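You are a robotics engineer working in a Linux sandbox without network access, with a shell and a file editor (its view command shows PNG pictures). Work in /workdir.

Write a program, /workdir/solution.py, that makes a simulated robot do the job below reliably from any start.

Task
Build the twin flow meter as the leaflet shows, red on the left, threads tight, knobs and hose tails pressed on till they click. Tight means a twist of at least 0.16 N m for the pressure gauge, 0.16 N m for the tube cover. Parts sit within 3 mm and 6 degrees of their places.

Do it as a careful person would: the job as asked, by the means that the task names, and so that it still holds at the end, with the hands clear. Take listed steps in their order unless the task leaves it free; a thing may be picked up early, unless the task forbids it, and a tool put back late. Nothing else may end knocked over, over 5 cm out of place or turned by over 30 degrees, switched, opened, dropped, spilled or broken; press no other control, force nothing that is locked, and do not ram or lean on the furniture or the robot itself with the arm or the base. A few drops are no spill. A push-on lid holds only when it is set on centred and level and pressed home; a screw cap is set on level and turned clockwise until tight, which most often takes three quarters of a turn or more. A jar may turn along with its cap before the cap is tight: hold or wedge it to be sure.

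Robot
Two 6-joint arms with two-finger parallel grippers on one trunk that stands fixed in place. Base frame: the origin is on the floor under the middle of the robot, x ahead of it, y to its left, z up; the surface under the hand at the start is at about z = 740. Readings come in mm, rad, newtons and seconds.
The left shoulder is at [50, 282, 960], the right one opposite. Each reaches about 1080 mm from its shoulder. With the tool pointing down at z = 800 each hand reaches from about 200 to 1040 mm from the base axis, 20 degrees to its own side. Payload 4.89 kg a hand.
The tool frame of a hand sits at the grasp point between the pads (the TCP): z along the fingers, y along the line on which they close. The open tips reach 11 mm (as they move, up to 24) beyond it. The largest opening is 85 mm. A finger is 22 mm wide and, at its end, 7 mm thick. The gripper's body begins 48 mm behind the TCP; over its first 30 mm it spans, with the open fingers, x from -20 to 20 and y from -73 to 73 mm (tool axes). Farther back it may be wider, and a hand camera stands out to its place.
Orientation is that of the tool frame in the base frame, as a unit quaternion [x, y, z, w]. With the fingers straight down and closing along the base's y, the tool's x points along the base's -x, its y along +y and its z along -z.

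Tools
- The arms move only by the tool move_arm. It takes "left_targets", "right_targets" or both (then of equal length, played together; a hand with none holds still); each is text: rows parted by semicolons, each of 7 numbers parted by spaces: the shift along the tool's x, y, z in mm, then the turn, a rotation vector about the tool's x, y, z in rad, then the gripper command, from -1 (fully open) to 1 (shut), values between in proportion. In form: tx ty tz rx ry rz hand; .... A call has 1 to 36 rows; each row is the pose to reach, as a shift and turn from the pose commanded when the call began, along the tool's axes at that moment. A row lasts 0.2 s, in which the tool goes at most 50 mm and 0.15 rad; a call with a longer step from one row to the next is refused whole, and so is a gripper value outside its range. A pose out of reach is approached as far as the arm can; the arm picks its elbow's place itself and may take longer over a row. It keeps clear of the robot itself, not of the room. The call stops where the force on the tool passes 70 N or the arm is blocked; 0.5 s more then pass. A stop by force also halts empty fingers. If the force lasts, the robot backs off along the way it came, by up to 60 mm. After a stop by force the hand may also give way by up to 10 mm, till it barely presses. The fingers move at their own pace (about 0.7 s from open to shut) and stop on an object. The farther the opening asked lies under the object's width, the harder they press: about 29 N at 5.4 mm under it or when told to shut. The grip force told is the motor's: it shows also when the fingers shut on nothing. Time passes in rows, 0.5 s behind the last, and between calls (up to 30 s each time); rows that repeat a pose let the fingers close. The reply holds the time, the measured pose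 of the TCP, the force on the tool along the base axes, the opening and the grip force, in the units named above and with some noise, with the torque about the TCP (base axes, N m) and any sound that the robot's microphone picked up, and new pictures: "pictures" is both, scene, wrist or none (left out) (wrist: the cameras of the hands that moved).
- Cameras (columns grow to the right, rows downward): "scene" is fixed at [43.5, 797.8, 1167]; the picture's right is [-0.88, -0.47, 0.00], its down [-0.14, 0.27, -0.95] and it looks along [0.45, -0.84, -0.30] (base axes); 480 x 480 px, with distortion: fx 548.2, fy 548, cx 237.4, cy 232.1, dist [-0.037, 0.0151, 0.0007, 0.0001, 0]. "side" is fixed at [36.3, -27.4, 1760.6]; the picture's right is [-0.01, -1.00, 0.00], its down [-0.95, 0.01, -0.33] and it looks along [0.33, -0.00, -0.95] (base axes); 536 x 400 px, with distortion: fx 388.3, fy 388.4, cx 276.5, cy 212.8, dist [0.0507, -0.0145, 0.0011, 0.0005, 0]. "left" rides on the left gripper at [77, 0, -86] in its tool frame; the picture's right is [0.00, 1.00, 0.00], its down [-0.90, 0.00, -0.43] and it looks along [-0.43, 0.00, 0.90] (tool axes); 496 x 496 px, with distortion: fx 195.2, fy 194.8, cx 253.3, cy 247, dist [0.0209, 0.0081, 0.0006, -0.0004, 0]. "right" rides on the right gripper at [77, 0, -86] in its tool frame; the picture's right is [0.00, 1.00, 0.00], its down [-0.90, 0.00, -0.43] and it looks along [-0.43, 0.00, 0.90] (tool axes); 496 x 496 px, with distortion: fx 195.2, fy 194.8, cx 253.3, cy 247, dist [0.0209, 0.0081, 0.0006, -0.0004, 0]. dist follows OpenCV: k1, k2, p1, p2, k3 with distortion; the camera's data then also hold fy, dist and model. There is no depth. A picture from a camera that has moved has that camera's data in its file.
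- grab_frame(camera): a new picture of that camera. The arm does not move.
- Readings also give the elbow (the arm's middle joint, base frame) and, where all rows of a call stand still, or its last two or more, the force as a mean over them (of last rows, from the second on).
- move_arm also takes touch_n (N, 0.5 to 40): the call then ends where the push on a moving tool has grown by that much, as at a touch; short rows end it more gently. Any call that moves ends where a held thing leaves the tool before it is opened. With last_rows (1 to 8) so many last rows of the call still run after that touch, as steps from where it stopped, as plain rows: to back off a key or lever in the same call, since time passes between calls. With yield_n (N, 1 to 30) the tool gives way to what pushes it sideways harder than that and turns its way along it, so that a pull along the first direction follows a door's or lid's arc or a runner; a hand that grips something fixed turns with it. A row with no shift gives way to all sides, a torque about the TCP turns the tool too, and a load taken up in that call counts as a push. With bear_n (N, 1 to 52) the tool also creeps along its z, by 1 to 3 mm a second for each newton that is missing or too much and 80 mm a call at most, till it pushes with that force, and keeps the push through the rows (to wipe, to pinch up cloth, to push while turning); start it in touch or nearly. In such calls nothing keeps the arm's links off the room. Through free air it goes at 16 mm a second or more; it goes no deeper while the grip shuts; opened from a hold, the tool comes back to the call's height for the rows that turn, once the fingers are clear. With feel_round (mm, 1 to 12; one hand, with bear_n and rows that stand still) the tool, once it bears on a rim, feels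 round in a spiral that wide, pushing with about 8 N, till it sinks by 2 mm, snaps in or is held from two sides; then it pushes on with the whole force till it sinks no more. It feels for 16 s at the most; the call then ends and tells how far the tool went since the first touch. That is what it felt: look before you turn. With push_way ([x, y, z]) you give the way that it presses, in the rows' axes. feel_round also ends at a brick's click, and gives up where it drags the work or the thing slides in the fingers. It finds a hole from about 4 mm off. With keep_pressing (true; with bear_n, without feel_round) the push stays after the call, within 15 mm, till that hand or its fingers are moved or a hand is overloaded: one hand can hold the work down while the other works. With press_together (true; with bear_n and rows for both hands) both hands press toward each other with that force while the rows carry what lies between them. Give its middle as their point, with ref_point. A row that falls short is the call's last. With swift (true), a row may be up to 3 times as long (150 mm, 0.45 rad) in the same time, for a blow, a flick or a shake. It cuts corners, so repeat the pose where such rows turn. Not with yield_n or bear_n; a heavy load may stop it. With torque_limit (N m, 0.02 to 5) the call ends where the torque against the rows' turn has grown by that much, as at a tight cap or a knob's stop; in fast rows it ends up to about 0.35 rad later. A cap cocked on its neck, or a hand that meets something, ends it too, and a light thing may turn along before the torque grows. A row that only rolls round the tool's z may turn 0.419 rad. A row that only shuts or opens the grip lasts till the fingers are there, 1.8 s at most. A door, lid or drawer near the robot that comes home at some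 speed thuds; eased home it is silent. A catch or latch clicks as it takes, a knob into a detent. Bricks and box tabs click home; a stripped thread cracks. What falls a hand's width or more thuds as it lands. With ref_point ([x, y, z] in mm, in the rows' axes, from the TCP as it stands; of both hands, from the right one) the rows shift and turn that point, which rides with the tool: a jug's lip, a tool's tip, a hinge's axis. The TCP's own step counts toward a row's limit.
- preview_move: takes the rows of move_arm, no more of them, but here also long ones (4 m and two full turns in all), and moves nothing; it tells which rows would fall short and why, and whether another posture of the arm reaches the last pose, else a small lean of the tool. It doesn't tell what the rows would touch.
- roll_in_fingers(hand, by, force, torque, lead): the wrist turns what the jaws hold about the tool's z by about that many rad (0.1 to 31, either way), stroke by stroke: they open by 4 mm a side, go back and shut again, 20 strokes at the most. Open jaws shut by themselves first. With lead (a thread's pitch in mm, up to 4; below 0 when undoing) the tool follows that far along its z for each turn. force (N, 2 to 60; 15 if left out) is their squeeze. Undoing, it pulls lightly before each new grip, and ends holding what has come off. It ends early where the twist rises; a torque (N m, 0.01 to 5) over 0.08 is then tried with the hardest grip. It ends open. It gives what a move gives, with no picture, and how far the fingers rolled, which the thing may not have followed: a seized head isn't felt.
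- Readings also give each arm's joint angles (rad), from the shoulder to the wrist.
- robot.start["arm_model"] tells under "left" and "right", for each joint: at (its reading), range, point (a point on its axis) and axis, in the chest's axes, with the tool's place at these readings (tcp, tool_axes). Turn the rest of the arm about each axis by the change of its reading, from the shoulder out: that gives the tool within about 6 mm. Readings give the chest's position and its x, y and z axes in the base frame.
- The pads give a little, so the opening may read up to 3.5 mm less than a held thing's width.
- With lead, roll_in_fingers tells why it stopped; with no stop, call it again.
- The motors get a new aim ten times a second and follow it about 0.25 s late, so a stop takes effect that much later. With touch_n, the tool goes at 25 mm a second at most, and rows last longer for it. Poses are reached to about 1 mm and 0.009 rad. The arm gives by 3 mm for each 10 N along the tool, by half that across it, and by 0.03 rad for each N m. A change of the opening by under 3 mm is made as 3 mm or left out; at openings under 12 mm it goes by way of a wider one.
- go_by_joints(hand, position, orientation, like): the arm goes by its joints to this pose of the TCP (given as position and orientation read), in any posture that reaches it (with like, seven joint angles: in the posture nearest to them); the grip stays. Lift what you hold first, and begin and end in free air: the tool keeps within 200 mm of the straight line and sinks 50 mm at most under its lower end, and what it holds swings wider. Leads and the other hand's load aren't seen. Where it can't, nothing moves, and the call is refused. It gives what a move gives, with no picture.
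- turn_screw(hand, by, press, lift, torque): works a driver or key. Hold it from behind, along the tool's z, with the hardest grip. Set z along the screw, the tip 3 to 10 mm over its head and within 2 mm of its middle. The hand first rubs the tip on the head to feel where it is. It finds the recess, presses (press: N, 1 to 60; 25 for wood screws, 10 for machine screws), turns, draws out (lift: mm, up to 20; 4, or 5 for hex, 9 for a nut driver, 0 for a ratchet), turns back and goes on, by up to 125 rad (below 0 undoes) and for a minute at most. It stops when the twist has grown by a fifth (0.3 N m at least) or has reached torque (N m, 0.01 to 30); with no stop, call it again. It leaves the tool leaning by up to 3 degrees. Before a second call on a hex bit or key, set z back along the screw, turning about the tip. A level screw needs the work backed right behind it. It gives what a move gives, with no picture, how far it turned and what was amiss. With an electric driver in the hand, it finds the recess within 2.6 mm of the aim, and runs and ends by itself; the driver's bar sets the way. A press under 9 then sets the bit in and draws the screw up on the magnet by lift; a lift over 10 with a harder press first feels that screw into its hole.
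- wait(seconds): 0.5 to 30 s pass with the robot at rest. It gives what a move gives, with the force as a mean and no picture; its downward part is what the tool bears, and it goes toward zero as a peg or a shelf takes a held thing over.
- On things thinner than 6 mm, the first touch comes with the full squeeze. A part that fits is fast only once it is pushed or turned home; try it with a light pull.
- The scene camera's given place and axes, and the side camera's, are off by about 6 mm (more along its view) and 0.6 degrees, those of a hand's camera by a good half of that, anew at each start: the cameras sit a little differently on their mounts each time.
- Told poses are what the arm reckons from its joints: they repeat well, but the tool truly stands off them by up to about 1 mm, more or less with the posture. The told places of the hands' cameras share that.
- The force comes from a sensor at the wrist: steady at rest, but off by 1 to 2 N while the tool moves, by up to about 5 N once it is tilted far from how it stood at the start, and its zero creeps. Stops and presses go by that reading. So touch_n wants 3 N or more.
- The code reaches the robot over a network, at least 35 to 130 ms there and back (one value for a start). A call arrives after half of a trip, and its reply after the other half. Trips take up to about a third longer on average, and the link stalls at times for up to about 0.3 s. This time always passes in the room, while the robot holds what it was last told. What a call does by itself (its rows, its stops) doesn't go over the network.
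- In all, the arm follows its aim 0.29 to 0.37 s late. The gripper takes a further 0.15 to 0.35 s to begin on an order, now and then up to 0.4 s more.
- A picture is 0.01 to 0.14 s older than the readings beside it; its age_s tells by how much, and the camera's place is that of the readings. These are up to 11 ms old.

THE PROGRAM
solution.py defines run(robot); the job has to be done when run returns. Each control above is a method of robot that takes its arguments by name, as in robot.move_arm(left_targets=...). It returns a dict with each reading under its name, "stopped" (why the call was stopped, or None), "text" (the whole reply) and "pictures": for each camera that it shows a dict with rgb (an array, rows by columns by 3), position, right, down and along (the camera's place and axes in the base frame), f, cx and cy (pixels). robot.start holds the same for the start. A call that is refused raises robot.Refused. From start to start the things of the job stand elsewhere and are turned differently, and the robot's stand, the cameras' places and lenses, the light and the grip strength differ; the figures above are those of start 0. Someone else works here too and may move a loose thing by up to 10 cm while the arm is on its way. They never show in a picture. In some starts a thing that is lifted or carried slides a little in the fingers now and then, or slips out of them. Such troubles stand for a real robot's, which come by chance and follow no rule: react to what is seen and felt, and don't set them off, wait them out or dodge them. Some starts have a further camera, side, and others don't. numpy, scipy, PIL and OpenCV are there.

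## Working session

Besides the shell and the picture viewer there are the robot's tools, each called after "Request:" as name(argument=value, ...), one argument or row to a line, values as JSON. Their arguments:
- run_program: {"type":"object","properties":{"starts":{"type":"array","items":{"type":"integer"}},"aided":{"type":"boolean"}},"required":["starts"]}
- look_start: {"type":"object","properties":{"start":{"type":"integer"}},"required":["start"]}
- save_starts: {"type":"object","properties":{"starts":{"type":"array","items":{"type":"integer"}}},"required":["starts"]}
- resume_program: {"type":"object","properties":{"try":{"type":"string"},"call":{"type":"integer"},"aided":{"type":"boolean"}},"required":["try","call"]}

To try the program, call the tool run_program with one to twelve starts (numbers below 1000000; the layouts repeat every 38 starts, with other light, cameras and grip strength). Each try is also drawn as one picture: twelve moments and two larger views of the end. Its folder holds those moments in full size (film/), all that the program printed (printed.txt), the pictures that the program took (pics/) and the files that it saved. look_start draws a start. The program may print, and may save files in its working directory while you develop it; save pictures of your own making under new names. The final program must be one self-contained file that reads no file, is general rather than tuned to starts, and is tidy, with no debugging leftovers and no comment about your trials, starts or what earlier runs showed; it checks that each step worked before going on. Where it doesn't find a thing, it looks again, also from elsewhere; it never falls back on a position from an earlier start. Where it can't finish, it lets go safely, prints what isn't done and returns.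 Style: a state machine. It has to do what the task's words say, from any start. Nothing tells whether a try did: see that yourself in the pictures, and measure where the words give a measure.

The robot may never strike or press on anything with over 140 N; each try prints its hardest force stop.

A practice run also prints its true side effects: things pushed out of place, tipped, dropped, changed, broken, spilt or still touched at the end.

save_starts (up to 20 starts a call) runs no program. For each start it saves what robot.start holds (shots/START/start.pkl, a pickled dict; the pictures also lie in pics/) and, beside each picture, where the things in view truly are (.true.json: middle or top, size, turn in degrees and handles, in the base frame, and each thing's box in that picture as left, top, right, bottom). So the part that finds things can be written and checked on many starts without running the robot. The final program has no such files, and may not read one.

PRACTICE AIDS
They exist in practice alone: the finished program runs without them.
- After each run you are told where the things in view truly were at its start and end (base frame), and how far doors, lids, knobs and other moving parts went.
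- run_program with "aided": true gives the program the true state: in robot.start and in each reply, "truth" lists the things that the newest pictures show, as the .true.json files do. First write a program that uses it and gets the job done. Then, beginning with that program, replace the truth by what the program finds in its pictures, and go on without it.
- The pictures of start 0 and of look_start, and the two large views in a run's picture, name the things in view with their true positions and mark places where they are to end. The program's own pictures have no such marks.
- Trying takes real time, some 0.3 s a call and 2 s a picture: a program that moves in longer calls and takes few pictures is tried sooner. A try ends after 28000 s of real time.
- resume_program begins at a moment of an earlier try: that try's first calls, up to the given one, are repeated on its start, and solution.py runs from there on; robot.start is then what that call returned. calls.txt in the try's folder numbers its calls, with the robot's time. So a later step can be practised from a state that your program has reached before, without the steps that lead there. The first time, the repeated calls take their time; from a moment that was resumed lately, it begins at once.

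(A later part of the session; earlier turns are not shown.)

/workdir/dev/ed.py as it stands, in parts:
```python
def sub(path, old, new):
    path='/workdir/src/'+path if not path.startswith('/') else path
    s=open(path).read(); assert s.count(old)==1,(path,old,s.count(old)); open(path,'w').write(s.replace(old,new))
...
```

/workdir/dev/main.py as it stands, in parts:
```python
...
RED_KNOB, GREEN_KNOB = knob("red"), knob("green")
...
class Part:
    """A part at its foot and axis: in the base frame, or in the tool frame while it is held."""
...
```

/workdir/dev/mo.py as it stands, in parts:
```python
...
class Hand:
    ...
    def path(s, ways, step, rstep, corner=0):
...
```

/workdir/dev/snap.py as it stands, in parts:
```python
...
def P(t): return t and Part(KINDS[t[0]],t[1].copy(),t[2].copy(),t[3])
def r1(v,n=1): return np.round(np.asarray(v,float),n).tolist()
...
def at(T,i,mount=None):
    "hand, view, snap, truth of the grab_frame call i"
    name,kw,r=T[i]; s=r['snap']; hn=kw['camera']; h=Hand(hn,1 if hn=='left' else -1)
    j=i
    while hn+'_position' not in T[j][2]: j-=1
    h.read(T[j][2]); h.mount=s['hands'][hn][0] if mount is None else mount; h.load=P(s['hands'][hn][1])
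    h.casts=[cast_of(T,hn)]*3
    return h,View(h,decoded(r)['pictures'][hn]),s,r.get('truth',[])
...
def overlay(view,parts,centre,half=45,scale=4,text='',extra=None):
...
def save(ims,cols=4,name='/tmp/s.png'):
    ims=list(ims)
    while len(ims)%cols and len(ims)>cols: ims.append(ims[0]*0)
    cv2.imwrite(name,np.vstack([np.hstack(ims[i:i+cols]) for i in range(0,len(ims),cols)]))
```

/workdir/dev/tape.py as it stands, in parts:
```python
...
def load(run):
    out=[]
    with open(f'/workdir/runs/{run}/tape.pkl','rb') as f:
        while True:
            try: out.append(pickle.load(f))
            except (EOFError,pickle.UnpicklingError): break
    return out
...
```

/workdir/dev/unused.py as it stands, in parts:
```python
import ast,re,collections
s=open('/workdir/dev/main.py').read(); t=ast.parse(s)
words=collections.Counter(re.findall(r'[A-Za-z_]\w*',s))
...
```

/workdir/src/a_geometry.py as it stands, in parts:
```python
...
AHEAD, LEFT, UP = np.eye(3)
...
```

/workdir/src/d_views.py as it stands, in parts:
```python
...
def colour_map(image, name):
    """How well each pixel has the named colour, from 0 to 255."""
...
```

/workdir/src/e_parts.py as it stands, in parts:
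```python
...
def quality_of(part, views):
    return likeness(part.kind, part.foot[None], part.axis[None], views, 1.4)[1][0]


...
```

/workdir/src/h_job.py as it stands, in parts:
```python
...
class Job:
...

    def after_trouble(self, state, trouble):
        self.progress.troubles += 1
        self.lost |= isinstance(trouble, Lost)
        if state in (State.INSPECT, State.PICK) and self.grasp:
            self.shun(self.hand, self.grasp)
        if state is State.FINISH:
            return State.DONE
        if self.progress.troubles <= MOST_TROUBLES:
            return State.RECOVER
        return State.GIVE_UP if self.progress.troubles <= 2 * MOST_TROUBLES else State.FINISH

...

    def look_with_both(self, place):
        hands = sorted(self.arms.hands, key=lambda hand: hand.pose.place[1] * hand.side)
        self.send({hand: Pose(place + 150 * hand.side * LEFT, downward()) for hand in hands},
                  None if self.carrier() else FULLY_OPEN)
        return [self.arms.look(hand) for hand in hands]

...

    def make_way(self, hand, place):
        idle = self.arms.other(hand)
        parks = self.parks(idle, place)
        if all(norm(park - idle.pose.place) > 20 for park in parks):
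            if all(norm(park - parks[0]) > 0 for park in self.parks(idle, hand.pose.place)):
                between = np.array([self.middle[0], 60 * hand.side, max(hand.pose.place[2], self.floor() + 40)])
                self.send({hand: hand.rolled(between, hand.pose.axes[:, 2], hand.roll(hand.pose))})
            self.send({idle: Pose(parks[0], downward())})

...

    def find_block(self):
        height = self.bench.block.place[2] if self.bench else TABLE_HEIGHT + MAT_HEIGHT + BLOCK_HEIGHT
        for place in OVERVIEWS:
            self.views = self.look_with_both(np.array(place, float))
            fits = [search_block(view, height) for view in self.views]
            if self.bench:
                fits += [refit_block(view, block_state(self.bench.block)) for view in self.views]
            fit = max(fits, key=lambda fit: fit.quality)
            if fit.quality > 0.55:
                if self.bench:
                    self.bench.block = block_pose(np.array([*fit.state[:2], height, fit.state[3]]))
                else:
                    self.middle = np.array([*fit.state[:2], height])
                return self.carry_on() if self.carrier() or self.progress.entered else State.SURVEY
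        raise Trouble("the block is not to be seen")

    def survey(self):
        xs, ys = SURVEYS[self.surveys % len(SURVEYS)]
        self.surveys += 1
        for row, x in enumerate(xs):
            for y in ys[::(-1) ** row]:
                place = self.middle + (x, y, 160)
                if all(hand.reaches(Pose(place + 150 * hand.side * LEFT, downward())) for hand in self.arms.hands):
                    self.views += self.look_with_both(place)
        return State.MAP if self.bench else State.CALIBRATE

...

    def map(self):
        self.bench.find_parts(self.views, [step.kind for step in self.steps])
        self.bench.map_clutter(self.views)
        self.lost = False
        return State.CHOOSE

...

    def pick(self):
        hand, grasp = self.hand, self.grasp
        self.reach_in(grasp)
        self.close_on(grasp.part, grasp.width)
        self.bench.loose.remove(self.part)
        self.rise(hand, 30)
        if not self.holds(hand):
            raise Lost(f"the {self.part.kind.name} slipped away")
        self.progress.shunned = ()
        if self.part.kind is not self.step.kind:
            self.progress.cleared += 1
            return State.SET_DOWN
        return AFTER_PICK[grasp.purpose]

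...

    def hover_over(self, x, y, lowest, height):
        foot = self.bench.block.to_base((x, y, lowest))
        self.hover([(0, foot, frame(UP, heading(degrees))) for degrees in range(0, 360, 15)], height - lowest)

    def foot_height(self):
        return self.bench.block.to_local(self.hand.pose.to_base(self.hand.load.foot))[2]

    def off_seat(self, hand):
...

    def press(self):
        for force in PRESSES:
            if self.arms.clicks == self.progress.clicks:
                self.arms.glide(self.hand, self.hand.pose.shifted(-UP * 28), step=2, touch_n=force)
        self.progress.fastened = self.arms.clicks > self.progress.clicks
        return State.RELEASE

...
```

```bash
cd /workdir; cat > /tmp/tidy2.py <<'E'
import sys; sys.path.insert(0,'/workdir/dev')
from ed import *
sub('h_job.py','''    def after_trouble(self, state, trouble):
''','''    def after_trouble(self, state, trouble):
        """The state that follows a trouble: the job recovers and tries again, till it has failed too often."""
''')
sub('h_job.py','''    def find_block(self):
''','''    def find_block(self):
        """Looks down on the bench from one place after another, till the block is seen."""
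''')
sub('h_job.py','''    def survey(self):
''','''    def survey(self):
        """Takes pictures all over the bench, from other places each time."""
''')
sub('h_job.py','''    def map(self):
''','''    def map(self):
        """Finds the parts that are still to be mounted in the survey's pictures, and what else is in the way."""
''')
sub('h_job.py','''    def pick(self):
''','''    def pick(self):
        """Takes the part, lifts it, and makes sure that it came along."""
''')
sub('h_job.py','''    def press(self):
''','''    def press(self):
        """Presses the held part down till it clicks, a second time harder if need be."""
''')
sub('h_job.py','''    def make_way(self, hand, place):
''','''    def make_way(self, hand, place):
        """Parks the other hand where it is out of the way of work at this place."""
''')
sub('h_job.py','''    def look_with_both(self, place):
''','''    def look_with_both(self, place):
        """Views from two hands that stand to either side of a place."""
''')
sub('h_job.py','''    def hover_over(self, x, y, lowest, height):
''','''    def hover_over(self, x, y, lowest, height):
        """Brings the load upright to a height over a point of the block, with room to go on down to the lowest."""
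''')
sub('h_job.py','''    def foot_height(self):
''','''    def foot_height(self):
        """How far above the block's top the working hand holds the foot of its load."""
''')
E
python3 /tmp/tidy2.py && bash dev/try.sh; awk 'length>120{print FILENAME":"FNR": "length": "$0}' src/*.py; grep -l thud runs/02[4589]_*/log.txt
```

```text
2166 dev/main.py
runs/024_start269/log.txt
```

Request:
run_program(
  starts=[342,343,344,345,346,347,348,349,350,351],
)

```text
start 342: the program ran to its end; ended at 637 s after 458 calls; force stops 0; side effects: none; picture: runs/030_start342/film.png
truly, at the start (base frame, mm): sintered filter middle [298.0, 166.0, 749.0], turned -59.0 degrees; flow tube middle [448.0, 60.0, 792.0], turned -90.0 degrees; red float middle [211.0, -204.0, 749.0], turned -134.0 degrees; flow tube middle [448.0, -160.0, 792.0], turned -90.0 degrees; green float middle [262.0, 120.0, 759.0], turned -111.0 degrees; pressure gauge middle [451.0, 4.0, 771.0], turned -7.0 degrees; tube cover middle [440.0, 125.0, 801.0], turned -90.0 degrees; red valve knob middle [317.0, -209.0, 759.0], turned -118.0 degrees; hose tail middle [354.0, 96.0, 758.0], turned 136.0 degrees; tube cover middle [235.0, -68.0, 768.0], turned 26.0 degrees; green valve knob middle [238.0, 8.0, 759.0], turned 107.0 degrees; hose tail middle [437.0, -96.0, 758.0], turned -70.0 degrees; room light switch middle [686.0, 270.0, 1148.0], turned to 8.0 degrees (shut -8.0, open 8.0); torch leaflet middle [592.0, 385.0, 873.0], turned -90.0 degrees; flow meter leaflet middle [592.0, -50.0, 873.0], turned -90.0 degrees; wire drive leaflet middle [592.0, -485.0, 873.0], turned -90.0 degrees
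truly, at the end (base frame, mm): flow tube middle [344.0, 16.0, 828.0], turned -105.0 degrees; red float middle [344.0, 16.0, 817.0], turned -107.0 degrees; flow tube middle [342.0, -117.0, 828.0], turned -75.0 degrees; green float middle [341.0, -117.0, 817.0], turned -98.0 degrees; pressure gauge middle [340.0, -51.0, 827.0], turned -17.0 degrees; tube cover middle [344.0, 15.0, 838.0], turned -99.0 degrees; red valve knob middle [292.0, -5.0, 803.0], turned -89.0 degrees; hose tail middle [291.0, -138.0, 811.0], turned -127.0 degrees; tube cover middle [343.0, -117.0, 838.0], turned 112.0 degrees; green valve knob middle [291.0, -95.0, 803.0], turned 134.0 degrees; hose tail middle [292.0, 38.0, 811.0], turned -97.0 degrees; retaining knob middle [323.0, -423.0, 836.0], turned -90.0 degrees; retaining knob middle [323.0, -507.0, 836.0], turned -90.0 degrees; wire drive leaflet middle [592.0, -485.0, 873.0], turned -90.0 degrees; rusty drive roll middle [323.0, -423.0, 815.0], turned -90.0 degrees; torch neck middle [400.0, 500.0, 805.0], turned -90.0 degrees
truly, parts that move: room light switch turns from -8 (shut) to 8 (open) degrees: 8 at the start, 8 to 8 on the way, 8 at the end
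The flow meter is built.

start 343: the program ran to its end; ended at 590 s after 440 calls; force stops 0; side effects: none; picture: runs/030_start343/film.png
truly, at the start (base frame, mm): sintered filter middle [279.0, 148.0, 749.0], turned -150.0 degrees; flow tube middle [498.0, 210.0, 792.0], turned -90.0 degrees; red float middle [295.0, 55.0, 759.0], turned -91.0 degrees; flow tube middle [498.0, -10.0, 792.0], turned -90.0 degrees; green float middle [457.0, 405.0, 759.0], turned -134.0 degrees; pressure gauge middle [498.0, 47.0, 771.0], turned -42.0 degrees; tube cover middle [490.0, 275.0, 801.0], turned -90.0 degrees; red valve knob middle [276.0, 18.0, 755.0], turned 178.0 degrees; hose tail middle [376.0, 256.0, 758.0], turned 51.0 degrees; tube cover middle [490.0, -75.0, 801.0], turned -90.0 degrees; green valve knob middle [273.0, 208.0, 754.0], turned -138.0 degrees; hose tail middle [398.0, -48.0, 758.0], turned 112.0 degrees; wire liner middle [490.0, 430.0, 794.0], turned -90.0 degrees; push-on nozzle middle [480.0, 360.0, 780.0], turned -90.0 degrees; heavy contact tip middle [415.0, 410.0, 769.0], turned -90.0 degrees; gas diffuser middle [375.0, 357.0, 756.0], turned -90.0 degrees
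truly, at the end (base frame, mm): sintered filter middle [390.0, 100.0, 795.0], turned -154.0 degrees; flow tube middle [395.0, 165.0, 828.0], turned -89.0 degrees; red float middle [396.0, 166.0, 817.0], turned -79.0 degrees; flow tube middle [393.0, 33.0, 828.0], turned -90.0 degrees; green float middle [393.0, 34.0, 817.0], turned 163.0 degrees; pressure gauge middle [390.0, 100.0, 827.0], turned -35.0 degrees; tube cover middle [395.0, 166.0, 838.0], turned -98.0 degrees; red valve knob middle [343.0, 145.0, 803.0], turned -122.0 degrees; hose tail middle [343.0, 188.0, 811.0], turned 134.0 degrees; tube cover middle [393.0, 34.0, 838.0], turned -69.0 degrees; green valve knob middle [341.0, 55.0, 803.0], turned -169.0 degrees; hose tail middle [341.0, 12.0, 811.0], turned -105.0 degrees; wire liner middle [490.0, 430.0, 794.0], turned -90.0 degrees; retaining knob middle [373.0, -357.0, 836.0], turned -90.0 degrees; torch leaflet middle [642.0, 535.0, 873.0], turned -90.0 degrees; push-on nozzle middle [480.0, 360.0, 780.0], turned -90.0 degrees
The flow meter is built.

start 344: the program ran to its end; ended at 610 s after 449 calls; force stops 0; side effects: none; picture: runs/030_start344/film.png
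truly, at the start (base frame, mm): sintered filter middle [373.0, 221.0, 759.0], turned 66.0 degrees; flow tube middle [448.0, 160.0, 792.0], turned -90.0 degrees; red float middle [224.0, -63.0, 749.0], turned -78.0 degrees; flow tube middle [448.0, -60.0, 792.0], turned -90.0 degrees; green float middle [232.0, 266.0, 749.0], turned 44.0 degrees; pressure gauge middle [437.0, 16.0, 771.0], turned 7.0 degrees; tube cover middle [440.0, 225.0, 801.0], turned -90.0 degrees; red valve knob middle [296.0, -116.0, 759.0], turned 118.0 degrees; hose tail middle [378.0, 268.0, 754.0], turned 151.0 degrees; tube cover middle [440.0, -125.0, 801.0], turned -90.0 degrees; green valve knob middle [311.0, 187.0, 759.0], turned -105.0 degrees; hose tail middle [358.0, -110.0, 758.0], turned -23.0 degrees; wire drive leaflet middle [592.0, -385.0, 873.0], turned -90.0 degrees; push-on nozzle middle [430.0, 310.0, 780.0], turned -90.0 degrees; wire liner middle [440.0, 380.0, 794.0], turned -90.0 degrees; new drive roll middle [390.0, -211.0, 757.0], turned -56.0 degrees
truly, at the end (base frame, mm): sintered filter middle [340.0, 50.0, 795.0], turned 65.0 degrees; flow tube middle [345.0, 116.0, 828.0], turned -104.0 degrees; red float middle [345.0, 117.0, 817.0], turned -66.0 degrees; flow tube middle [344.0, -17.0, 828.0], turned -75.0 degrees; green float middle [344.0, -17.0, 817.0], turned 15.0 degrees; pressure gauge middle [340.0, 50.0, 827.0], turned 15.0 degrees; tube cover middle [344.0, -16.0, 838.0], turned -109.0 degrees; red valve knob middle [292.0, 95.0, 803.0], turned 88.0 degrees; hose tail middle [292.0, -38.0, 811.0], turned 89.0 degrees; tube cover middle [345.0, 116.0, 838.0], turned -49.0 degrees; green valve knob middle [292.0, 5.0, 803.0], turned -116.0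 degrees; hose tail middle [293.0, 138.0, 811.0], turned -104.0 degrees; retaining knob middle [323.0, -407.0, 836.0], turned -90.0 degrees; wire liner middle [440.0, 380.0, 794.0], turned -90.0 degrees; torch leaflet middle [592.0, 485.0, 873.0], turned -90.0 degrees; burnt drive roll middle [323.0, -407.0, 815.0], turned -90.0 degrees
seat: the right green knob did not go in
The flow meter is built.

start 345: the program ran to its end; ended at 632 s after 478 calls; force stops 0; side effects: none; picture: runs/030_start345/film.png
truly, at the start (base frame, mm): sintered filter middle [357.0, 161.0, 759.0], turned 100.0 degrees; flow tube middle [498.0, 110.0, 792.0], turned -90.0 degrees; red float middle [287.0, -188.0, 759.0], turned -169.0 degrees; flow tube middle [498.0, -110.0, 792.0], turned -90.0 degrees; green float middle [361.0, 224.0, 749.0], turned 102.0 degrees; pressure gauge middle [495.0, -50.0, 771.0], turned 137.0 degrees; tube cover middle [433.0, 189.0, 768.0], turned 134.0 degrees; red valve knob middle [352.0, -187.0, 759.0], turned -133.0 degrees; hose tail middle [519.0, 181.0, 758.0], turned 87.0 degrees; tube cover middle [447.0, -174.0, 769.0], turned -125.0 degrees; green valve knob middle [302.0, 162.0, 759.0], turned 179.0 degrees; hose tail middle [391.0, -135.0, 758.0], turned 169.0 degrees; room light switch middle [736.0, 320.0, 1148.0], turned to 8.0 degrees (shut -8.0, open 8.0); light wall switch middle [736.0, 120.0, 1148.0], turned to 8.0 degrees (shut -8.0, open 8.0); flow meter leaflet middle [642.0, 0.0, 873.0], turned -90.0 degrees; wire drive leaflet middle [642.0, -435.0, 873.0], turned -90.0 degrees
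truly, at the end (base frame, mm): sintered filter middle [390.0, 1.0, 795.0], turned 99.0 degrees; flow tube middle [394.0, -65.0, 828.0], turned -90.0 degrees; red float middle [393.0, 68.0, 817.0], turned -172.0 degrees; flow tube middle [393.0, 67.0, 828.0], turned -75.0 degrees; green float middle [394.0, -66.0, 817.0], turned 50.0 degrees; pressure gauge middle [390.0, 0.0, 827.0], turned 161.0 degrees; tube cover middle [394.0, 66.0, 838.0], turned 139.0 degrees; red valve knob middle [342.0, 45.0, 803.0], turned -131.0 degrees; hose tail middle [342.0, -88.0, 811.0], turned -121.0 degrees; tube cover middle [394.0, -66.0, 838.0], turned -103.0 degrees; green valve knob middle [342.0, -45.0, 803.0], turned 167.0 degrees; hose tail middle [342.0, 88.0, 811.0], turned -103.0 degrees; retaining knob middle [373.0, -457.0, 836.0], turned -90.0 degrees; retaining knob middle [373.0, -373.0, 836.0], turned -90.0 degrees; wire drive leaflet middle [642.0, -435.0, 873.0], turned -90.0 degrees; torch leaflet middle [642.0, 435.0, 873.0], turned -90.0 degrees
truly, parts that move: room light switch turns from -8 (shut) to 8 (open) degrees: 8 at the start, 8 to 8 on the way, 8 at the end; light wall switch turns from -8 (shut) to 8 (open) degrees: 8 at the start, 8 to 8 on the way, 8 at the end
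The flow meter is built.

start 346: the program ran to its end; ended at 669 s after 476 calls; force stops 0; side effects: none; picture: runs/030_start346/film.png
truly, at the start (base frame, mm): sintered filter middle [359.0, 172.0, 759.0], turned -92.0 degrees; flow tube middle [498.0, 110.0, 792.0], turned -90.0 degrees; red float middle [345.0, -133.0, 759.0], turned 160.0 degrees; flow tube middle [498.0, -110.0, 792.0], turned -90.0 degrees; green float middle [452.0, 214.0, 749.0], turned 132.0 degrees; pressure gauge middle [492.0, -24.0, 771.0], turned 163.0 degrees; tube cover middle [306.0, 193.0, 768.0], turned -104.0 degrees; red valve knob middle [271.0, -196.0, 749.0], turned -173.0 degrees; hose tail middle [452.0, 163.0, 758.0], turned 109.0 degrees; tube cover middle [490.0, -175.0, 801.0], turned -90.0 degrees; green valve knob middle [275.0, 72.0, 754.0], turned -74.0 degrees; hose tail middle [399.0, -159.0, 758.0], turned 62.0 degrees; room light switch middle [736.0, 320.0, 1148.0], turned to 8.0 degrees (shut -8.0, open 8.0); torch leaflet middle [642.0, 435.0, 873.0], turned -90.0 degrees; light wall switch middle [736.0, 120.0, 1148.0], turned to 8.0 degrees (shut -8.0, open 8.0); wire liner middle [490.0, 330.0, 794.0], turned -90.0 degrees
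truly, at the end (base frame, mm): flow tube middle [395.0, 66.0, 828.0], turned -91.0 degrees; red float middle [396.0, 67.0, 817.0], turned -163.0 degrees; flow tube middle [393.0, -65.0, 828.0], turned -75.0 degrees; green float middle [393.0, -66.0, 817.0], turned 124.0 degrees; pressure gauge middle [390.0, 0.0, 827.0], turned 173.0 degrees; tube cover middle [394.0, -66.0, 838.0], turned 176.0 degrees; red valve knob middle [342.0, 45.0, 803.0], turned -135.0 degrees; hose tail middle [342.0, -88.0, 811.0], turned 106.0 degrees; tube cover middle [394.0, 66.0, 838.0], turned -50.0 degrees; green valve knob middle [342.0, -45.0, 803.0], turned -11.0 degrees; hose tail middle [342.0, 88.0, 811.0], turned -107.0 degrees; retaining knob middle [373.0, -457.0, 836.0], turned -90.0 degrees; retaining knob middle [373.0, -373.0, 836.0], turned -90.0 degrees; wire drive leaflet middle [642.0, -435.0, 873.0], turned -90.0 degrees; torch leaflet middle [642.0, 435.0, 873.0], turned -90.0 degrees; burnt drive roll middle [373.0, -457.0, 815.0], turned -90.0 degrees
truly, parts that move: room light switch turns from -8 (shut) to 8 (open) degrees: 8 at the start, 8 to 8 on the way, 8 at the end; light wall switch turns from -8 (shut) to 8 (open) degrees: 8 at the start, 8 to 8 on the way, 8 at the end
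The flow meter is built.

start 347: the program ran to its end; ended at 579 s after 450 calls; force stops 0; side effects: none; picture: runs/030_start347/film.png
truly, at the start (base frame, mm): sintered filter middle [460.0, 169.0, 759.0], turned 69.0 degrees; flow tube middle [498.0, 110.0, 792.0], turned -90.0 degrees; red float middle [273.0, -218.0, 749.0], turned 38.0 degrees; flow tube middle [498.0, -110.0, 792.0], turned -90.0 degrees; green float middle [297.0, 142.0, 759.0], turned 89.0 degrees; pressure gauge middle [483.0, -29.0, 771.0], turned -24.0 degrees; tube cover middle [366.0, 147.0, 769.0], turned 161.0 degrees; red valve knob middle [262.0, -124.0, 753.0], turned -88.0 degrees; hose tail middle [435.0, 225.0, 757.0], turned -90.0 degrees; tube cover middle [490.0, -175.0, 801.0], turned -90.0 degrees; green valve knob middle [330.0, 254.0, 759.0], turned 151.0 degrees; hose tail middle [407.0, -152.0, 758.0], turned -52.0 degrees; push-on nozzle middle [480.0, 260.0, 780.0], turned -90.0 degrees; wire liner middle [490.0, 330.0, 794.0], turned -90.0 degrees; room light switch middle [736.0, 320.0, 1148.0], turned to 8.0 degrees (shut -8.0, open 8.0); flow meter leaflet middle [642.0, 0.0, 873.0], turned -90.0 degrees
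truly, at the end (base frame, mm): sintered filter middle [389.0, 0.0, 795.0], turned 74.0 degrees; flow tube middle [392.0, 66.0, 828.0], turned -89.0 degrees; red float middle [392.0, 65.0, 817.0], turned 26.0 degrees; flow tube middle [393.0, -65.0, 828.0], turned -75.0 degrees; green float middle [393.0, -66.0, 817.0], turned 66.0 degrees; pressure gauge middle [389.0, 0.0, 827.0], turned -17.0 degrees; tube cover middle [393.0, -66.0, 838.0], turned -126.0 degrees; red valve knob middle [341.0, 45.0, 803.0], turned 137.0 degrees; hose tail middle [341.0, 88.0, 811.0], turned 111.0 degrees; tube cover middle [393.0, 66.0, 838.0], turned -53.0 degrees; green valve knob middle [341.0, -45.0, 803.0], turned 107.0 degrees; hose tail middle [342.0, -88.0, 811.0], turned -119.0 degrees; retaining knob middle [373.0, -457.0, 836.0], turned -90.0 degrees; retaining knob middle [373.0, -373.0, 836.0], turned -90.0 degrees; torch leaflet middle [642.0, 435.0, 873.0], turned -90.0 degrees; wire drive leaflet middle [642.0, -435.0, 873.0], turned -90.0 degrees
truly, parts that move: room light switch turns from -8 (shut) to 8 (open) degrees: 8 at the start, 8 to 8 on the way, 8 at the end
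The flow meter is built.

start 348: the program ran to its end; ended at 662 s after 505 calls; force stops 0; side effects: none; picture: runs/030_start348/film.png
truly, at the start (base frame, mm): sintered filter middle [388.0, -262.0, 759.0], turned -164.0 degrees; flow tube middle [448.0, 10.0, 792.0], turned -90.0 degrees; red float middle [221.0, -76.0, 749.0], turned -135.0 degrees; flow tube middle [448.0, -210.0, 792.0], turned -90.0 degrees; green float middle [332.0, 118.0, 749.0], turned -157.0 degrees; pressure gauge middle [427.0, -84.0, 768.0], turned 15.0 degrees; tube cover middle [268.0, 164.0, 769.0], turned 44.0 degrees; red valve knob middle [224.0, -189.0, 754.0], turned 82.0 degrees; hose tail middle [402.0, 63.0, 758.0], turned 100.0 degrees; tube cover middle [304.0, -275.0, 769.0], turned -43.0 degrees; green valve knob middle [314.0, 49.0, 759.0], turned 134.0 degrees; hose tail middle [434.0, -319.0, 754.0], turned -16.0 degrees; light wall switch middle [686.0, 20.0, 1148.0], turned to 8.0 degrees (shut -8.0, open 8.0); wire drive leaflet middle [592.0, -535.0, 873.0], turned -90.0 degrees; flow meter leaflet middle [592.0, -100.0, 873.0], turned -90.0 degrees; retaining knob middle [323.0, -473.0, 836.0], turned -90.0 degrees
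truly, at the end (base frame, mm): flow tube middle [345.0, -166.0, 828.0], turned -106.0 degrees; red float middle [346.0, -33.0, 817.0], turned -136.0 degrees; flow tube middle [346.0, -34.0, 828.0], turned -61.0 degrees; green float middle [345.0, -166.0, 817.0], turned 152.0 degrees; pressure gauge middle [341.0, -100.0, 827.0], turned 4.0 degrees; tube cover middle [345.0, -34.0, 838.0], turned 113.0 degrees; red valve knob middle [293.0, -55.0, 803.0], turned 126.0 degrees; hose tail middle [292.0, -188.0, 811.0], turned 90.0 degrees; tube cover middle [344.0, -166.0, 838.0], turned 106.0 degrees; green valve knob middle [292.0, -145.0, 803.0], turned 117.0 degrees; hose tail middle [294.0, -12.0, 811.0], turned -148.0 degrees; retaining knob middle [323.0, -473.0, 836.0], turned -90.0 degrees; torch neck middle [400.0, 450.0, 805.0], turned -90.0 degrees; neck sleeve middle [445.0, 510.0, 784.0], turned -90.0 degrees; rusty drive roll middle [323.0, -473.0, 815.0], turned -90.0 degrees; retaining knob middle [323.0, -557.0, 836.0], turned -90.0 degrees
truly, parts that move: light wall switch turns from -8 (shut) to 8 (open) degrees: 8 at the start, 8 to 8 on the way, 8 at the end
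inspect: the green knob is not where it was
The flow meter is built.

start 349: the program ran to its end; ended at 578 s after 430 calls; force stops 0; side effects: none; picture: runs/030_start349/film.png
truly, at the start (base frame, mm): sintered filter middle [344.0, 146.0, 759.0], turned 41.0 degrees; flow tube middle [448.0, 110.0, 792.0], turned -90.0 degrees; red float middle [247.0, 11.0, 759.0], turned -143.0 degrees; flow tube middle [448.0, -110.0, 792.0], turned -90.0 degrees; green float middle [468.0, -47.0, 759.0], turned -94.0 degrees; pressure gauge middle [445.0, 0.0, 775.0], turned -90.0 degrees; tube cover middle [440.0, 175.0, 801.0], turned -90.0 degrees; red valve knob middle [219.0, -139.0, 749.0], turned 23.0 degrees; hose tail middle [380.0, 143.0, 775.0], turned -90.0 degrees; tube cover middle [440.0, -175.0, 801.0], turned -90.0 degrees; green valve knob middle [253.0, 235.0, 759.0], turned -98.0 degrees; hose tail middle [353.0, -153.0, 758.0], turned 159.0 degrees; light wall switch middle [686.0, 120.0, 1148.0], turned to 8.0 degrees (shut -8.0, open 8.0); wire drive leaflet middle [592.0, -435.0, 873.0], turned -90.0 degrees; torch leaflet middle [592.0, 435.0, 873.0], turned -90.0 degrees; wire liner middle [440.0, 330.0, 794.0], turned -90.0 degrees
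truly, at the end (base frame, mm): flow tube middle [343.0, 66.0, 828.0], turned -105.0 degrees; red float middle [344.0, 68.0, 817.0], turned -117.0 degrees; flow tube middle [343.0, -66.0, 828.0], turned -74.0 degrees; green float middle [343.0, -67.0, 817.0], turned -70.0 degrees; pressure gauge middle [340.0, 0.0, 827.0], turned -81.0 degrees; tube cover middle [344.0, -66.0, 838.0], turned -113.0 degrees; red valve knob middle [292.0, 45.0, 803.0], turned 84.0 degrees; hose tail middle [292.0, 88.0, 811.0], turned -105.0 degrees; tube cover middle [344.0, 66.0, 838.0], turned -52.0 degrees; green valve knob middle [292.0, -45.0, 803.0], turned -123.0 degrees; hose tail middle [292.0, -88.0, 811.0], turned -121.0 degrees; retaining knob middle [323.0, -457.0, 836.0], turned -90.0 degrees; retaining knob middle [323.0, -373.0, 836.0], turned -90.0 degrees; wire drive leaflet middle [592.0, -435.0, 873.0], turned -90.0 degrees; burnt drive roll middle [323.0, -457.0, 815.0], turned -90.0 degrees; torch leaflet middle [592.0, 435.0, 873.0], turned -90.0 degrees
truly, parts that move: light wall switch turns from -8 (shut) to 8 (open) degrees: 8 at the start, 8 to 8 on the way, 8 at the end
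The flow meter is built.

start 350: the program ran to its end; ended at 717 s after 505 calls; force stops 0; side effects: none; picture: runs/030_start350/film.png
truly, at the start (base frame, mm): sintered filter middle [337.0, -216.0, 745.0], turned -2.0 degrees; flow tube middle [548.0, 110.0, 792.0], turned -90.0 degrees; red float middle [517.0, 51.0, 759.0], turned -169.0 degrees; flow tube middle [548.0, -110.0, 792.0], turned -90.0 degrees; green float middle [505.0, 319.0, 759.0], turned -52.0 degrees; pressure gauge middle [540.0, -36.0, 771.0], turned -145.0 degrees; tube cover middle [488.0, 198.0, 769.0], turned -66.0 degrees; red valve knob middle [339.0, -118.0, 759.0], turned -90.0 degrees; hose tail middle [465.0, 127.0, 758.0], turned 7.0 degrees; tube cover middle [558.0, -202.0, 769.0], turned 48.0 degrees; green valve knob middle [312.0, 245.0, 753.0], turned 71.0 degrees; hose tail middle [469.0, -170.0, 758.0], turned 8.0 degrees; wire drive leaflet middle [692.0, -435.0, 873.0], turned -90.0 degrees; flow meter leaflet middle [692.0, 0.0, 873.0], turned -90.0 degrees; retaining knob middle [423.0, -373.0, 836.0], turned -90.0 degrees; push-on nozzle middle [530.0, 260.0, 780.0], turned -90.0 degrees
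truly, at the end (base frame, mm): sintered filter middle [439.0, -1.0, 795.0], turned -125.0 degrees; flow tube middle [443.0, 67.0, 828.0], turned -90.0 degrees; red float middle [443.0, 68.0, 817.0], turned -180.0 degrees; flow tube middle [444.0, -66.0, 828.0], turned -75.0 degrees; green float middle [443.0, -66.0, 817.0], turned -121.0 degrees; pressure gauge middle [439.0, 0.0, 827.0], turned -137.0 degrees; tube cover middle [443.0, 66.0, 838.0], turned 112.0 degrees; red valve knob middle [391.0, 45.0, 803.0], turned -29.0 degrees; hose tail middle [392.0, -88.0, 811.0], turned 105.0 degrees; tube cover middle [444.0, -66.0, 838.0], turned -111.0 degrees; green valve knob middle [392.0, -45.0, 803.0], turned -179.0 degrees; hose tail middle [391.0, 88.0, 811.0], turned -93.0 degrees; retaining knob middle [423.0, -457.0, 836.0], turned -90.0 degrees; retaining knob middle [423.0, -373.0, 836.0], turned -90.0 degrees; wire drive leaflet middle [692.0, -435.0, 873.0], turned -90.0 degrees; torch leaflet middle [692.0, 435.0, 873.0], turned -90.0 degrees
The flow meter is built.

start 351: the program ran to its end; ended at 704 s after 533 calls; force stops 0; side effects: none; picture: runs/030_start351/film.png
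truly, at the start (base frame, mm): sintered filter middle [440.0, -166.0, 745.0], turned 3.0 degrees; flow tube middle [598.0, 160.0, 792.0], turned -90.0 degrees; red float middle [433.0, -107.0, 759.0], turned 34.0 degrees; flow tube middle [598.0, -60.0, 792.0], turned -90.0 degrees; green float middle [371.0, 52.0, 749.0], turned 9.0 degrees; pressure gauge middle [594.0, 13.0, 771.0], turned 115.0 degrees; tube cover middle [412.0, 232.0, 768.0], turned -111.0 degrees; red valve knob middle [490.0, -90.0, 759.0], turned 0.0 degrees; hose tail middle [526.0, 251.0, 758.0], turned 53.0 degrees; tube cover middle [590.0, -125.0, 801.0], turned -90.0 degrees; green valve knob middle [476.0, 193.0, 759.0], turned 177.0 degrees; hose tail middle [530.0, -93.0, 775.0], turned -90.0 degrees; retaining knob middle [473.0, -323.0, 836.0], turned -90.0 degrees; rusty drive roll middle [473.0, -323.0, 815.0], turned -90.0 degrees; new drive roll middle [540.0, -211.0, 757.0], turned -56.0 degrees; wire drive leaflet middle [742.0, -385.0, 873.0], turned -90.0 degrees
truly, at the end (base frame, mm): sintered filter middle [489.0, 50.0, 795.0], turned 125.0 degrees; flow tube middle [494.0, 116.0, 828.0], turned -90.0 degrees; red float middle [495.0, 115.0, 817.0], turned 72.0 degrees; flow tube middle [493.0, -16.0, 828.0], turned -90.0 degrees; green float middle [494.0, -17.0, 817.0], turned 6.0 degrees; pressure gauge middle [489.0, 50.0, 827.0], turned 122.0 degrees; tube cover middle [493.0, -16.0, 838.0], turned -141.0 degrees; red valve knob middle [442.0, 95.0, 803.0], turned 0.0 degrees; hose tail middle [441.0, -38.0, 811.0], turned 104.0 degrees; tube cover middle [494.0, 116.0, 838.0], turned -51.0 degrees; green valve knob middle [441.0, 5.0, 803.0], turned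 143.0 degrees; hose tail middle [442.0, 138.0, 811.0], turned -75.0 degrees; retaining knob middle [473.0, -407.0, 836.0], turned -90.0 degrees; wire liner middle [590.0, 380.0, 794.0], turned -90.0 degrees; torch leaflet middle [742.0, 485.0, 873.0], turned -90.0 degrees; burnt drive roll middle [473.0, -407.0, 815.0], turned -90.0 degrees
inspect: the filter is not where it was
The flow meter is built.
```

```bash
cd /workdir; f=runs/030_start344/log.txt; n=$(grep -n TROUBLE $f | head -1 | cut -d: -f1); sed -n "$((n-17)),$((n+20))p" $f | cut -c1-210; grep "found \[" runs/030_start348/log.txt | grep -o "('green knob[^)]*)"; grep "found \[" runs/030_start351/log.txt | grep -o "('filter[^)]*)"
```

```text
  chose left SEAT c19 tilt5 w27+10 [-10.0, 137.0, -23.0]
INSPECT right green knob #72 t95 pic27 left
    #74 97.2 l6 [384.8, 191.3, 899.2] w36.8 F[0.0, 0.0, 0.0] Tz0.00 
    #77 98.7 l3 [256.8, 137.9, 898.4] w36.8 F[0.0, 0.0, 1.0] Tz-0.01 
    #79 100.5 l5 [308.7, 193.1, 823.5] w36.8 F[-1.0, -0.0, 1.0] Tz0.02 
  seen q0.72 no truth SEAT c16 tilt8 w27+10
PICK right green knob #81 t100 pic30 left
    #82 101.8 l1 [308.7, 194.8, 820.4] w36.8 F[-0.0, -0.0, 0.0] Tz0.01 
    #83 104.1 l8 [310.0, 189.2, 780.3] w36.8 F[-1.0, -0.0, 1.0] Tz0.02 {'touch_n': 4.0}
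    #84 105.6 l1 [310.0, 189.2, 780.3] w26.8 F[-1.0, -0.0, 0.0] Tz0.02 
    #85 106.9 l3 [310.1, 189.2, 810.4] w26.8 F[-1.0, 0.0, -0.0] Tz0.01 
SEAT right green knob #85 t107 pic30 left
    #87 110.4 l13 [293.6, 0.3, 843.6] w26.8 F[-0.0, -0.0, 1.0] Tz-0.01 
  block [320.4, 49.4, -0.1] q0.90
  load no truth
    #89 111.4 l1 [291.6, -1.6, 838.7] w26.8 F[-0.0, 0.0, 0.0] Tz-0.01 
    #90 112.5 l7 [290.5, -1.9, 838.6] w26.8 F[-0.0, -1.0, 1.0] Tz-0.01 {'touch_n': 4.0} stopped in row 3 (left hand): touch
  TROUBLE the right green knob did not go in
RECOVER right green knob #90 t112 pic31 left
    #92 115.9 l6 [290.5, -1.4, 901.1] w26.8 F[-0.0, -1.0, -1.0] Tz-0.01 
SEAT right green knob #92 t116 pic31 left
    #94 118.0 l6 [292.0, 43.7, 828.0] w26.8 F[-0.0, -0.0, 1.0] Tz-0.02 
    #95 119.6 l10 [292.3, 43.4, 820.1] w26.8 F[-0.0, -0.0, 1.0] Tz-0.01 {'touch_n': 4.0} stopped in row 5 (left hand): touch
    #97 122.2 l9 [291.8, -0.7, 851.6] w26.8 F[-0.0, -0.0, 1.0] Tz0.01 
  block [320.9, 49.2, 0.0] q0.89
  load no truth
    #99 123.2 l1 [292.8, -1.8, 846.0] w26.8 F[-1.0, 0.0, 1.0] Tz-0.03 
    #100 124.9 l7 [293.2, -2.2, 838.3] w26.8 F[0.0, -0.0, 1.0] Tz0.00 {'touch_n': 4.0} stopped in row 6 (left hand): touch
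    #101 126.2 l5 [293.2, -2.2, 838.3] w26.8 F[0.0, -0.0, 1.0] Tz0.00 {'touch_n': 8.0} stopped in row 4 (left hand): touch
    #102 134.9 l2 [291.7, -4.5, 828.9] w26.4 F[0.0, -1.0, 1.0] Tz-0.02 {'bear_n': 8, 'feel_round': 4} the left tool went since the first touch: [-1.5, -2.5, -9.5] stopped in row 2 (left hand): it sank and bears
PRESS right green knob #102 t135 pic32 left
    #103 136.9 l14 [291.6, -5.1, 826.0] w26.4 F[-0.0, -1.0, -2.0] Tz-0.04 {'touch_n': 26.0} stopped in row 7 (left hand): touch
    #104 140.5 l14 [292.1, -4.1, 812.1] w26.4 F[-1.0, 1.0, 0.0] Tz0.01 {'touch_n': 36.0} heard: snap stopped in row 14 (left hand): touch
RELEASE right green knob #104 t140 pic32 left
    #105 141.8 l1 [291.3, -4.4, 812.2] w38.9 F[-0.0, -0.0, 0.0] Tz0.02 
    #106 143.1 l3 [291.8, -5.1, 847.2] w38.9 F[-0.0, -0.0, -0.0] Tz-0.04 
CHECK right green knob #106 t143 pic32 left
    #107 144.8 l2 [292.2, 4.6, 887.2] w85.2 F[-0.0, 0.0, -0.0] Tz0.00 
('green knob', [-7.0, 148.0, -27.0], 0, 0.88)
('green knob', [-37.0, 148.0, -27.0], 0, 0.9)
('filter', [-30.0, -217.0, -41.0], 90, 0.82)
('filter', [-35.0, -133.0, -31.0], 90, 0.89)
```

```bash
cd /workdir; grep -m1 "found \[" runs/030_start344/log.txt | cut -c1-800; cat > /tmp/v.py <<'E'
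import sys; sys.path.insert(0,'/workdir/dev')
from snap import *
T=load('030_start344')
ims=[]
true=Part(GREEN_KNOB,np.array([311,187,750.]),UP)
for i,(n,kw,r) in enumerate(T):
    if n=='grab_frame' and r['snap']['state']=='INSPECT' and r['snap']['step']==1:
        h,v,s,_=at(T,i); p=P(s['part'])
        print(r1(p.middle),r1(p.axis,2),p.quality,quality_of(true,[v]),quality_of(p,[v]))
        ims.append(overlay(v,[p,true],p.middle,half=40,scale=4))
        m=colour_map(v.image,'green'); v.image=np.dstack([m]*3); ims.append(overlay(v,[],p.middle,half=40,scale=4))
save(ims[0::2]+ims[1::2],3)
E
python3 /tmp/v.py
```

```text
  block [321.2, 49.9, 785.5, -0.1] found [('gauge', [116.0, -34.0, -15.0], 0, 0.75), ('tube cover', [120.0, -175.0, 16.0], 0, 0.33), ('tube cover', [120.0, 175.0, 16.0], 0, 0.37), ('red knob', [-24.0, -167.0, -27.0], 0, 0.94), ('green knob', [-10.0, 137.0, -23.0], 35, 0.87), ('flow tube', [128.0, -110.0, 7.0], 0, 0.72), ('flow tube', [128.0, 110.0, 7.0], 0, 0.68), ('hose tail', [58.0, 217.0, -31.0], 93, 0.85), ('hose tail', [38.0, -159.0, -27.0], 90, 0.74), ('filter', [53.0, 171.0, -27.0], 0, 0.6), ('red float', [-95.0, -113.0, -37.0], 0, 0.92), ('green float', [-88.0, 216.0, -37.0], 0, 0.93)]
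[311.6, 187.1, 762.7] [-0.22, 0.53, 0.82] 0.8744580447760757 0.32678113948360993 0.3180564244855781
[311.6, 187.1, 762.7] [-0.22, 0.53, 0.82] 0.8744580447760757 0.6726777580400412 0.7914181190118604
[311.6, 187.1, 762.7] [-0.22, 0.53, 0.82] 0.8744580447760757 0.42195308613174826 0.3523874280554345
```

View /tmp/s.png

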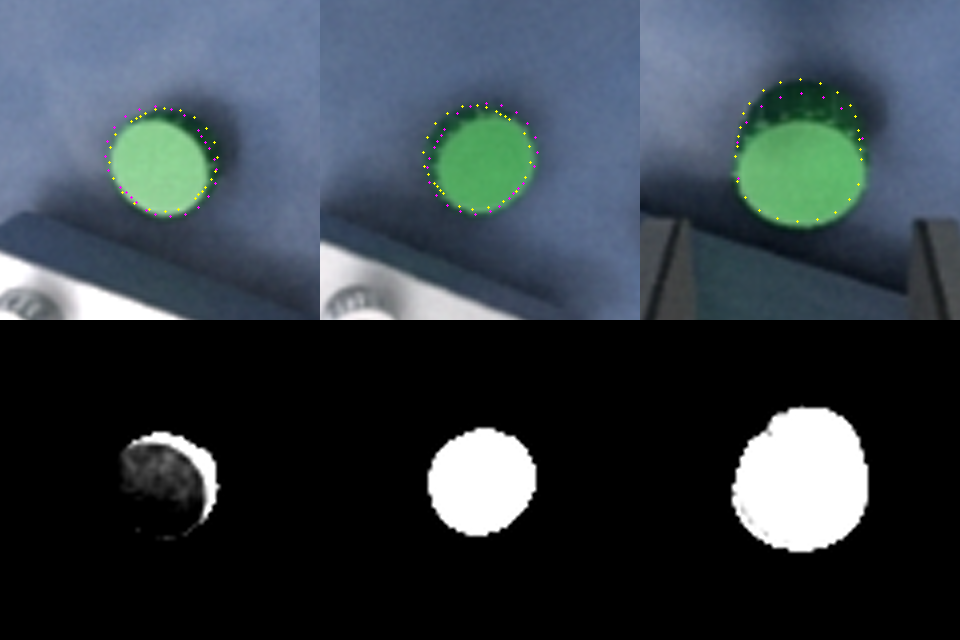

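```bash
cd /workdir; cat dev/resurvey.py | head -40; echo ----; cat dev/surveys.py | head -50; cat runs/0[12]*/log.txt runs/03*/log.txt | grep "found \[" | grep -o "('[a-z]* knob', \[[^)]*)" | awk -F'[],]' '{l=$6+0; if (l>3 && (l<18 || l>28) && (l<87||l>93)) print}' | sort | uniq | head -30
```

```text
"""a later survey of a taped run (the one that ends at MAP #call) -> views, bench, truth, wanted"""
import sys; sys.path.insert(0,'/workdir/dev')
from surveys import *
_F={}
def survey_at(run,call):
    T=load(run); S=[]
    for i in shots(T,0,call+1)[::-1]:
        if T[i][2]['snap']['state'] not in ('SURVEY','FIND_BLOCK'): break
        S.insert(0,i)
    hands={}; V=[]; things={}
    for i in S:
        h,v,s,tr=at(T,i); v.hand=hands.setdefault(h.name,h); V.append(v)
        for t in tr: things[t['name'],tuple(t['centre'])]=t
    b=bench_of(s)
    if run not in _F: _F.clear(); _F[run]=survey(run)[0]
    b.first_views=_F[run]
    return V,b,list(things.values()),[st.kind for st in STEPS[s['step']:]]
def maps(run):
    import re
    return [int(m) for m in re.findall(r'^MAP.*#(\d+)',open(f'/workdir/runs/{run}/log.txt').read(),re.M)][1:]
----
"""first survey of a taped run -> views, bench, all true things"""
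import sys,os,glob; sys.path.insert(0,'/workdir/dev')
from snap import *
def survey(run):
    T=load(run); S=shots(T,0,99999); k=next(i for i in S if T[i][2]['snap']['block'] is not None and T[i][2]['snap']['state']!='CALIBRATE')
    s=T[k][2]['snap']; hands={}; V=[]; things={}
    for i in S:
        if i>=k: break
        hn=T[i][1]['camera']; h,v,_,tr=at(T,i,s['hands'][hn][0]); v.hand=hands.setdefault(hn,h); V.append(v)
        for t in tr: things[t['name'],tuple(t['centre'])]=t
    return V,bench_of(s),list(things.values())
def picture(b,things,text):
    im=cv2.applyColorMap(np.uint8(np.clip(b.clutter*2.4,0,255)),cv2.COLORMAP_INFERNO); im=cv2.resize(im,None,fx=2,fy=2,interpolation=cv2.INTER_NEAREST)
    im=np.pad(im,((24,4),(0,0),(0,0)))
    for t in things:
        if 'leaflet' in t['name'] or 'switch' in t['name'] or 'block' in t['name']: continue
        c=(b.mat.to_local(np.array(t['centre']))-b.mat.to_local(b.cells[0,0]))/1.5+1; own=t['name'] in TN
        cv2.circle(im,(int(c[1]),int(c[0])+24),int(max(t['size'][:2])/3),(255,120,0) if own else (0,255,0),1)
        if not own: cv2.putText(im,'%d'%(t['foot_top_z'][1]-750),(int(c[1])-8,int(c[0])+24-int(max(t['size'][:2])/3)-2),0,.33,(255,255,255),1)
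    cv2.putText(im,text,(300,12),0,.45,(255,255,255),1); return im
if __name__=='__main__':
    ims=[]
    for run in sys.argv[1:]:
        V,b,things=survey(run); b.map_clutter(V); ims.append(picture(b,things,run))
    save(ims,2)
('green knob', [-10.0, 137.0, -23.0], 35, 0.87)
('green knob', [-3.0, 199.0, -27.0], 180, 0.91)
('green knob', [-40.0, 254.0, -27.0], 180, 0.91)
('green knob', [-40.0, 254.0, -27.0], 180, 0.92)
('green knob', [-45.0, 166.0, -27.0], 180, 0.97)
('green knob', [-48.0, 220.0, -30.0], 34, 0.78)
('green knob', [-48.0, 220.0, -30.0], 36, 0.79)
('green knob', [-49.0, 220.0, -30.0], 139, 0.77)
('green knob', [-49.0, 220.0, -31.0], 143, 0.96)
('green knob', [-49.0, 221.0, -29.0], 39, 0.78)
('green knob', [-72.0, 220.0, -31.0], 32, 0.92)
('green knob', [-72.0, 221.0, -31.0], 32, 0.92)
('green knob', [-79.0, 219.0, -28.0], 39, 0.91)
('green knob', [-79.0, 219.0, -30.0], 31, 0.89)
('green knob', [-79.0, 219.0, -30.0], 34, 0.87)
('green knob', [-79.0, 219.0, -31.0], 30, 0.89)
('green knob', [-84.0, 218.0, -30.0], 30, 0.84)
('green knob', [-84.0, 218.0, -31.0], 153, 0.82)
('green knob', [-84.0, 218.0, -31.0], 31, 0.89)
('green knob', [-85.0, 157.0, -27.0], 180, 0.95)
('green knob', [-85.0, 219.0, -31.0], 31, 0.76)
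('green knob', [-86.0, 219.0, -31.0], 31, 0.86)
('green knob', [-94.0, 131.0, -30.0], 149, 0.96)
('green knob', [-94.0, 131.0, -30.0], 156, 0.97)
('green knob', [-94.0, 131.0, -30.0], 32, 0.97)
('green knob', [-94.0, 132.0, -31.0], 30, 0.98)
('green knob', [-94.0, 181.0, -32.0], 32, 0.98)
('green knob', [-95.0, 180.0, -30.0], 31, 0.97)
('green knob', [-95.0, 72.0, -30.0], 30, 0.97)
('green knob', [-95.0, 72.0, -31.0], 29, 0.94)
```

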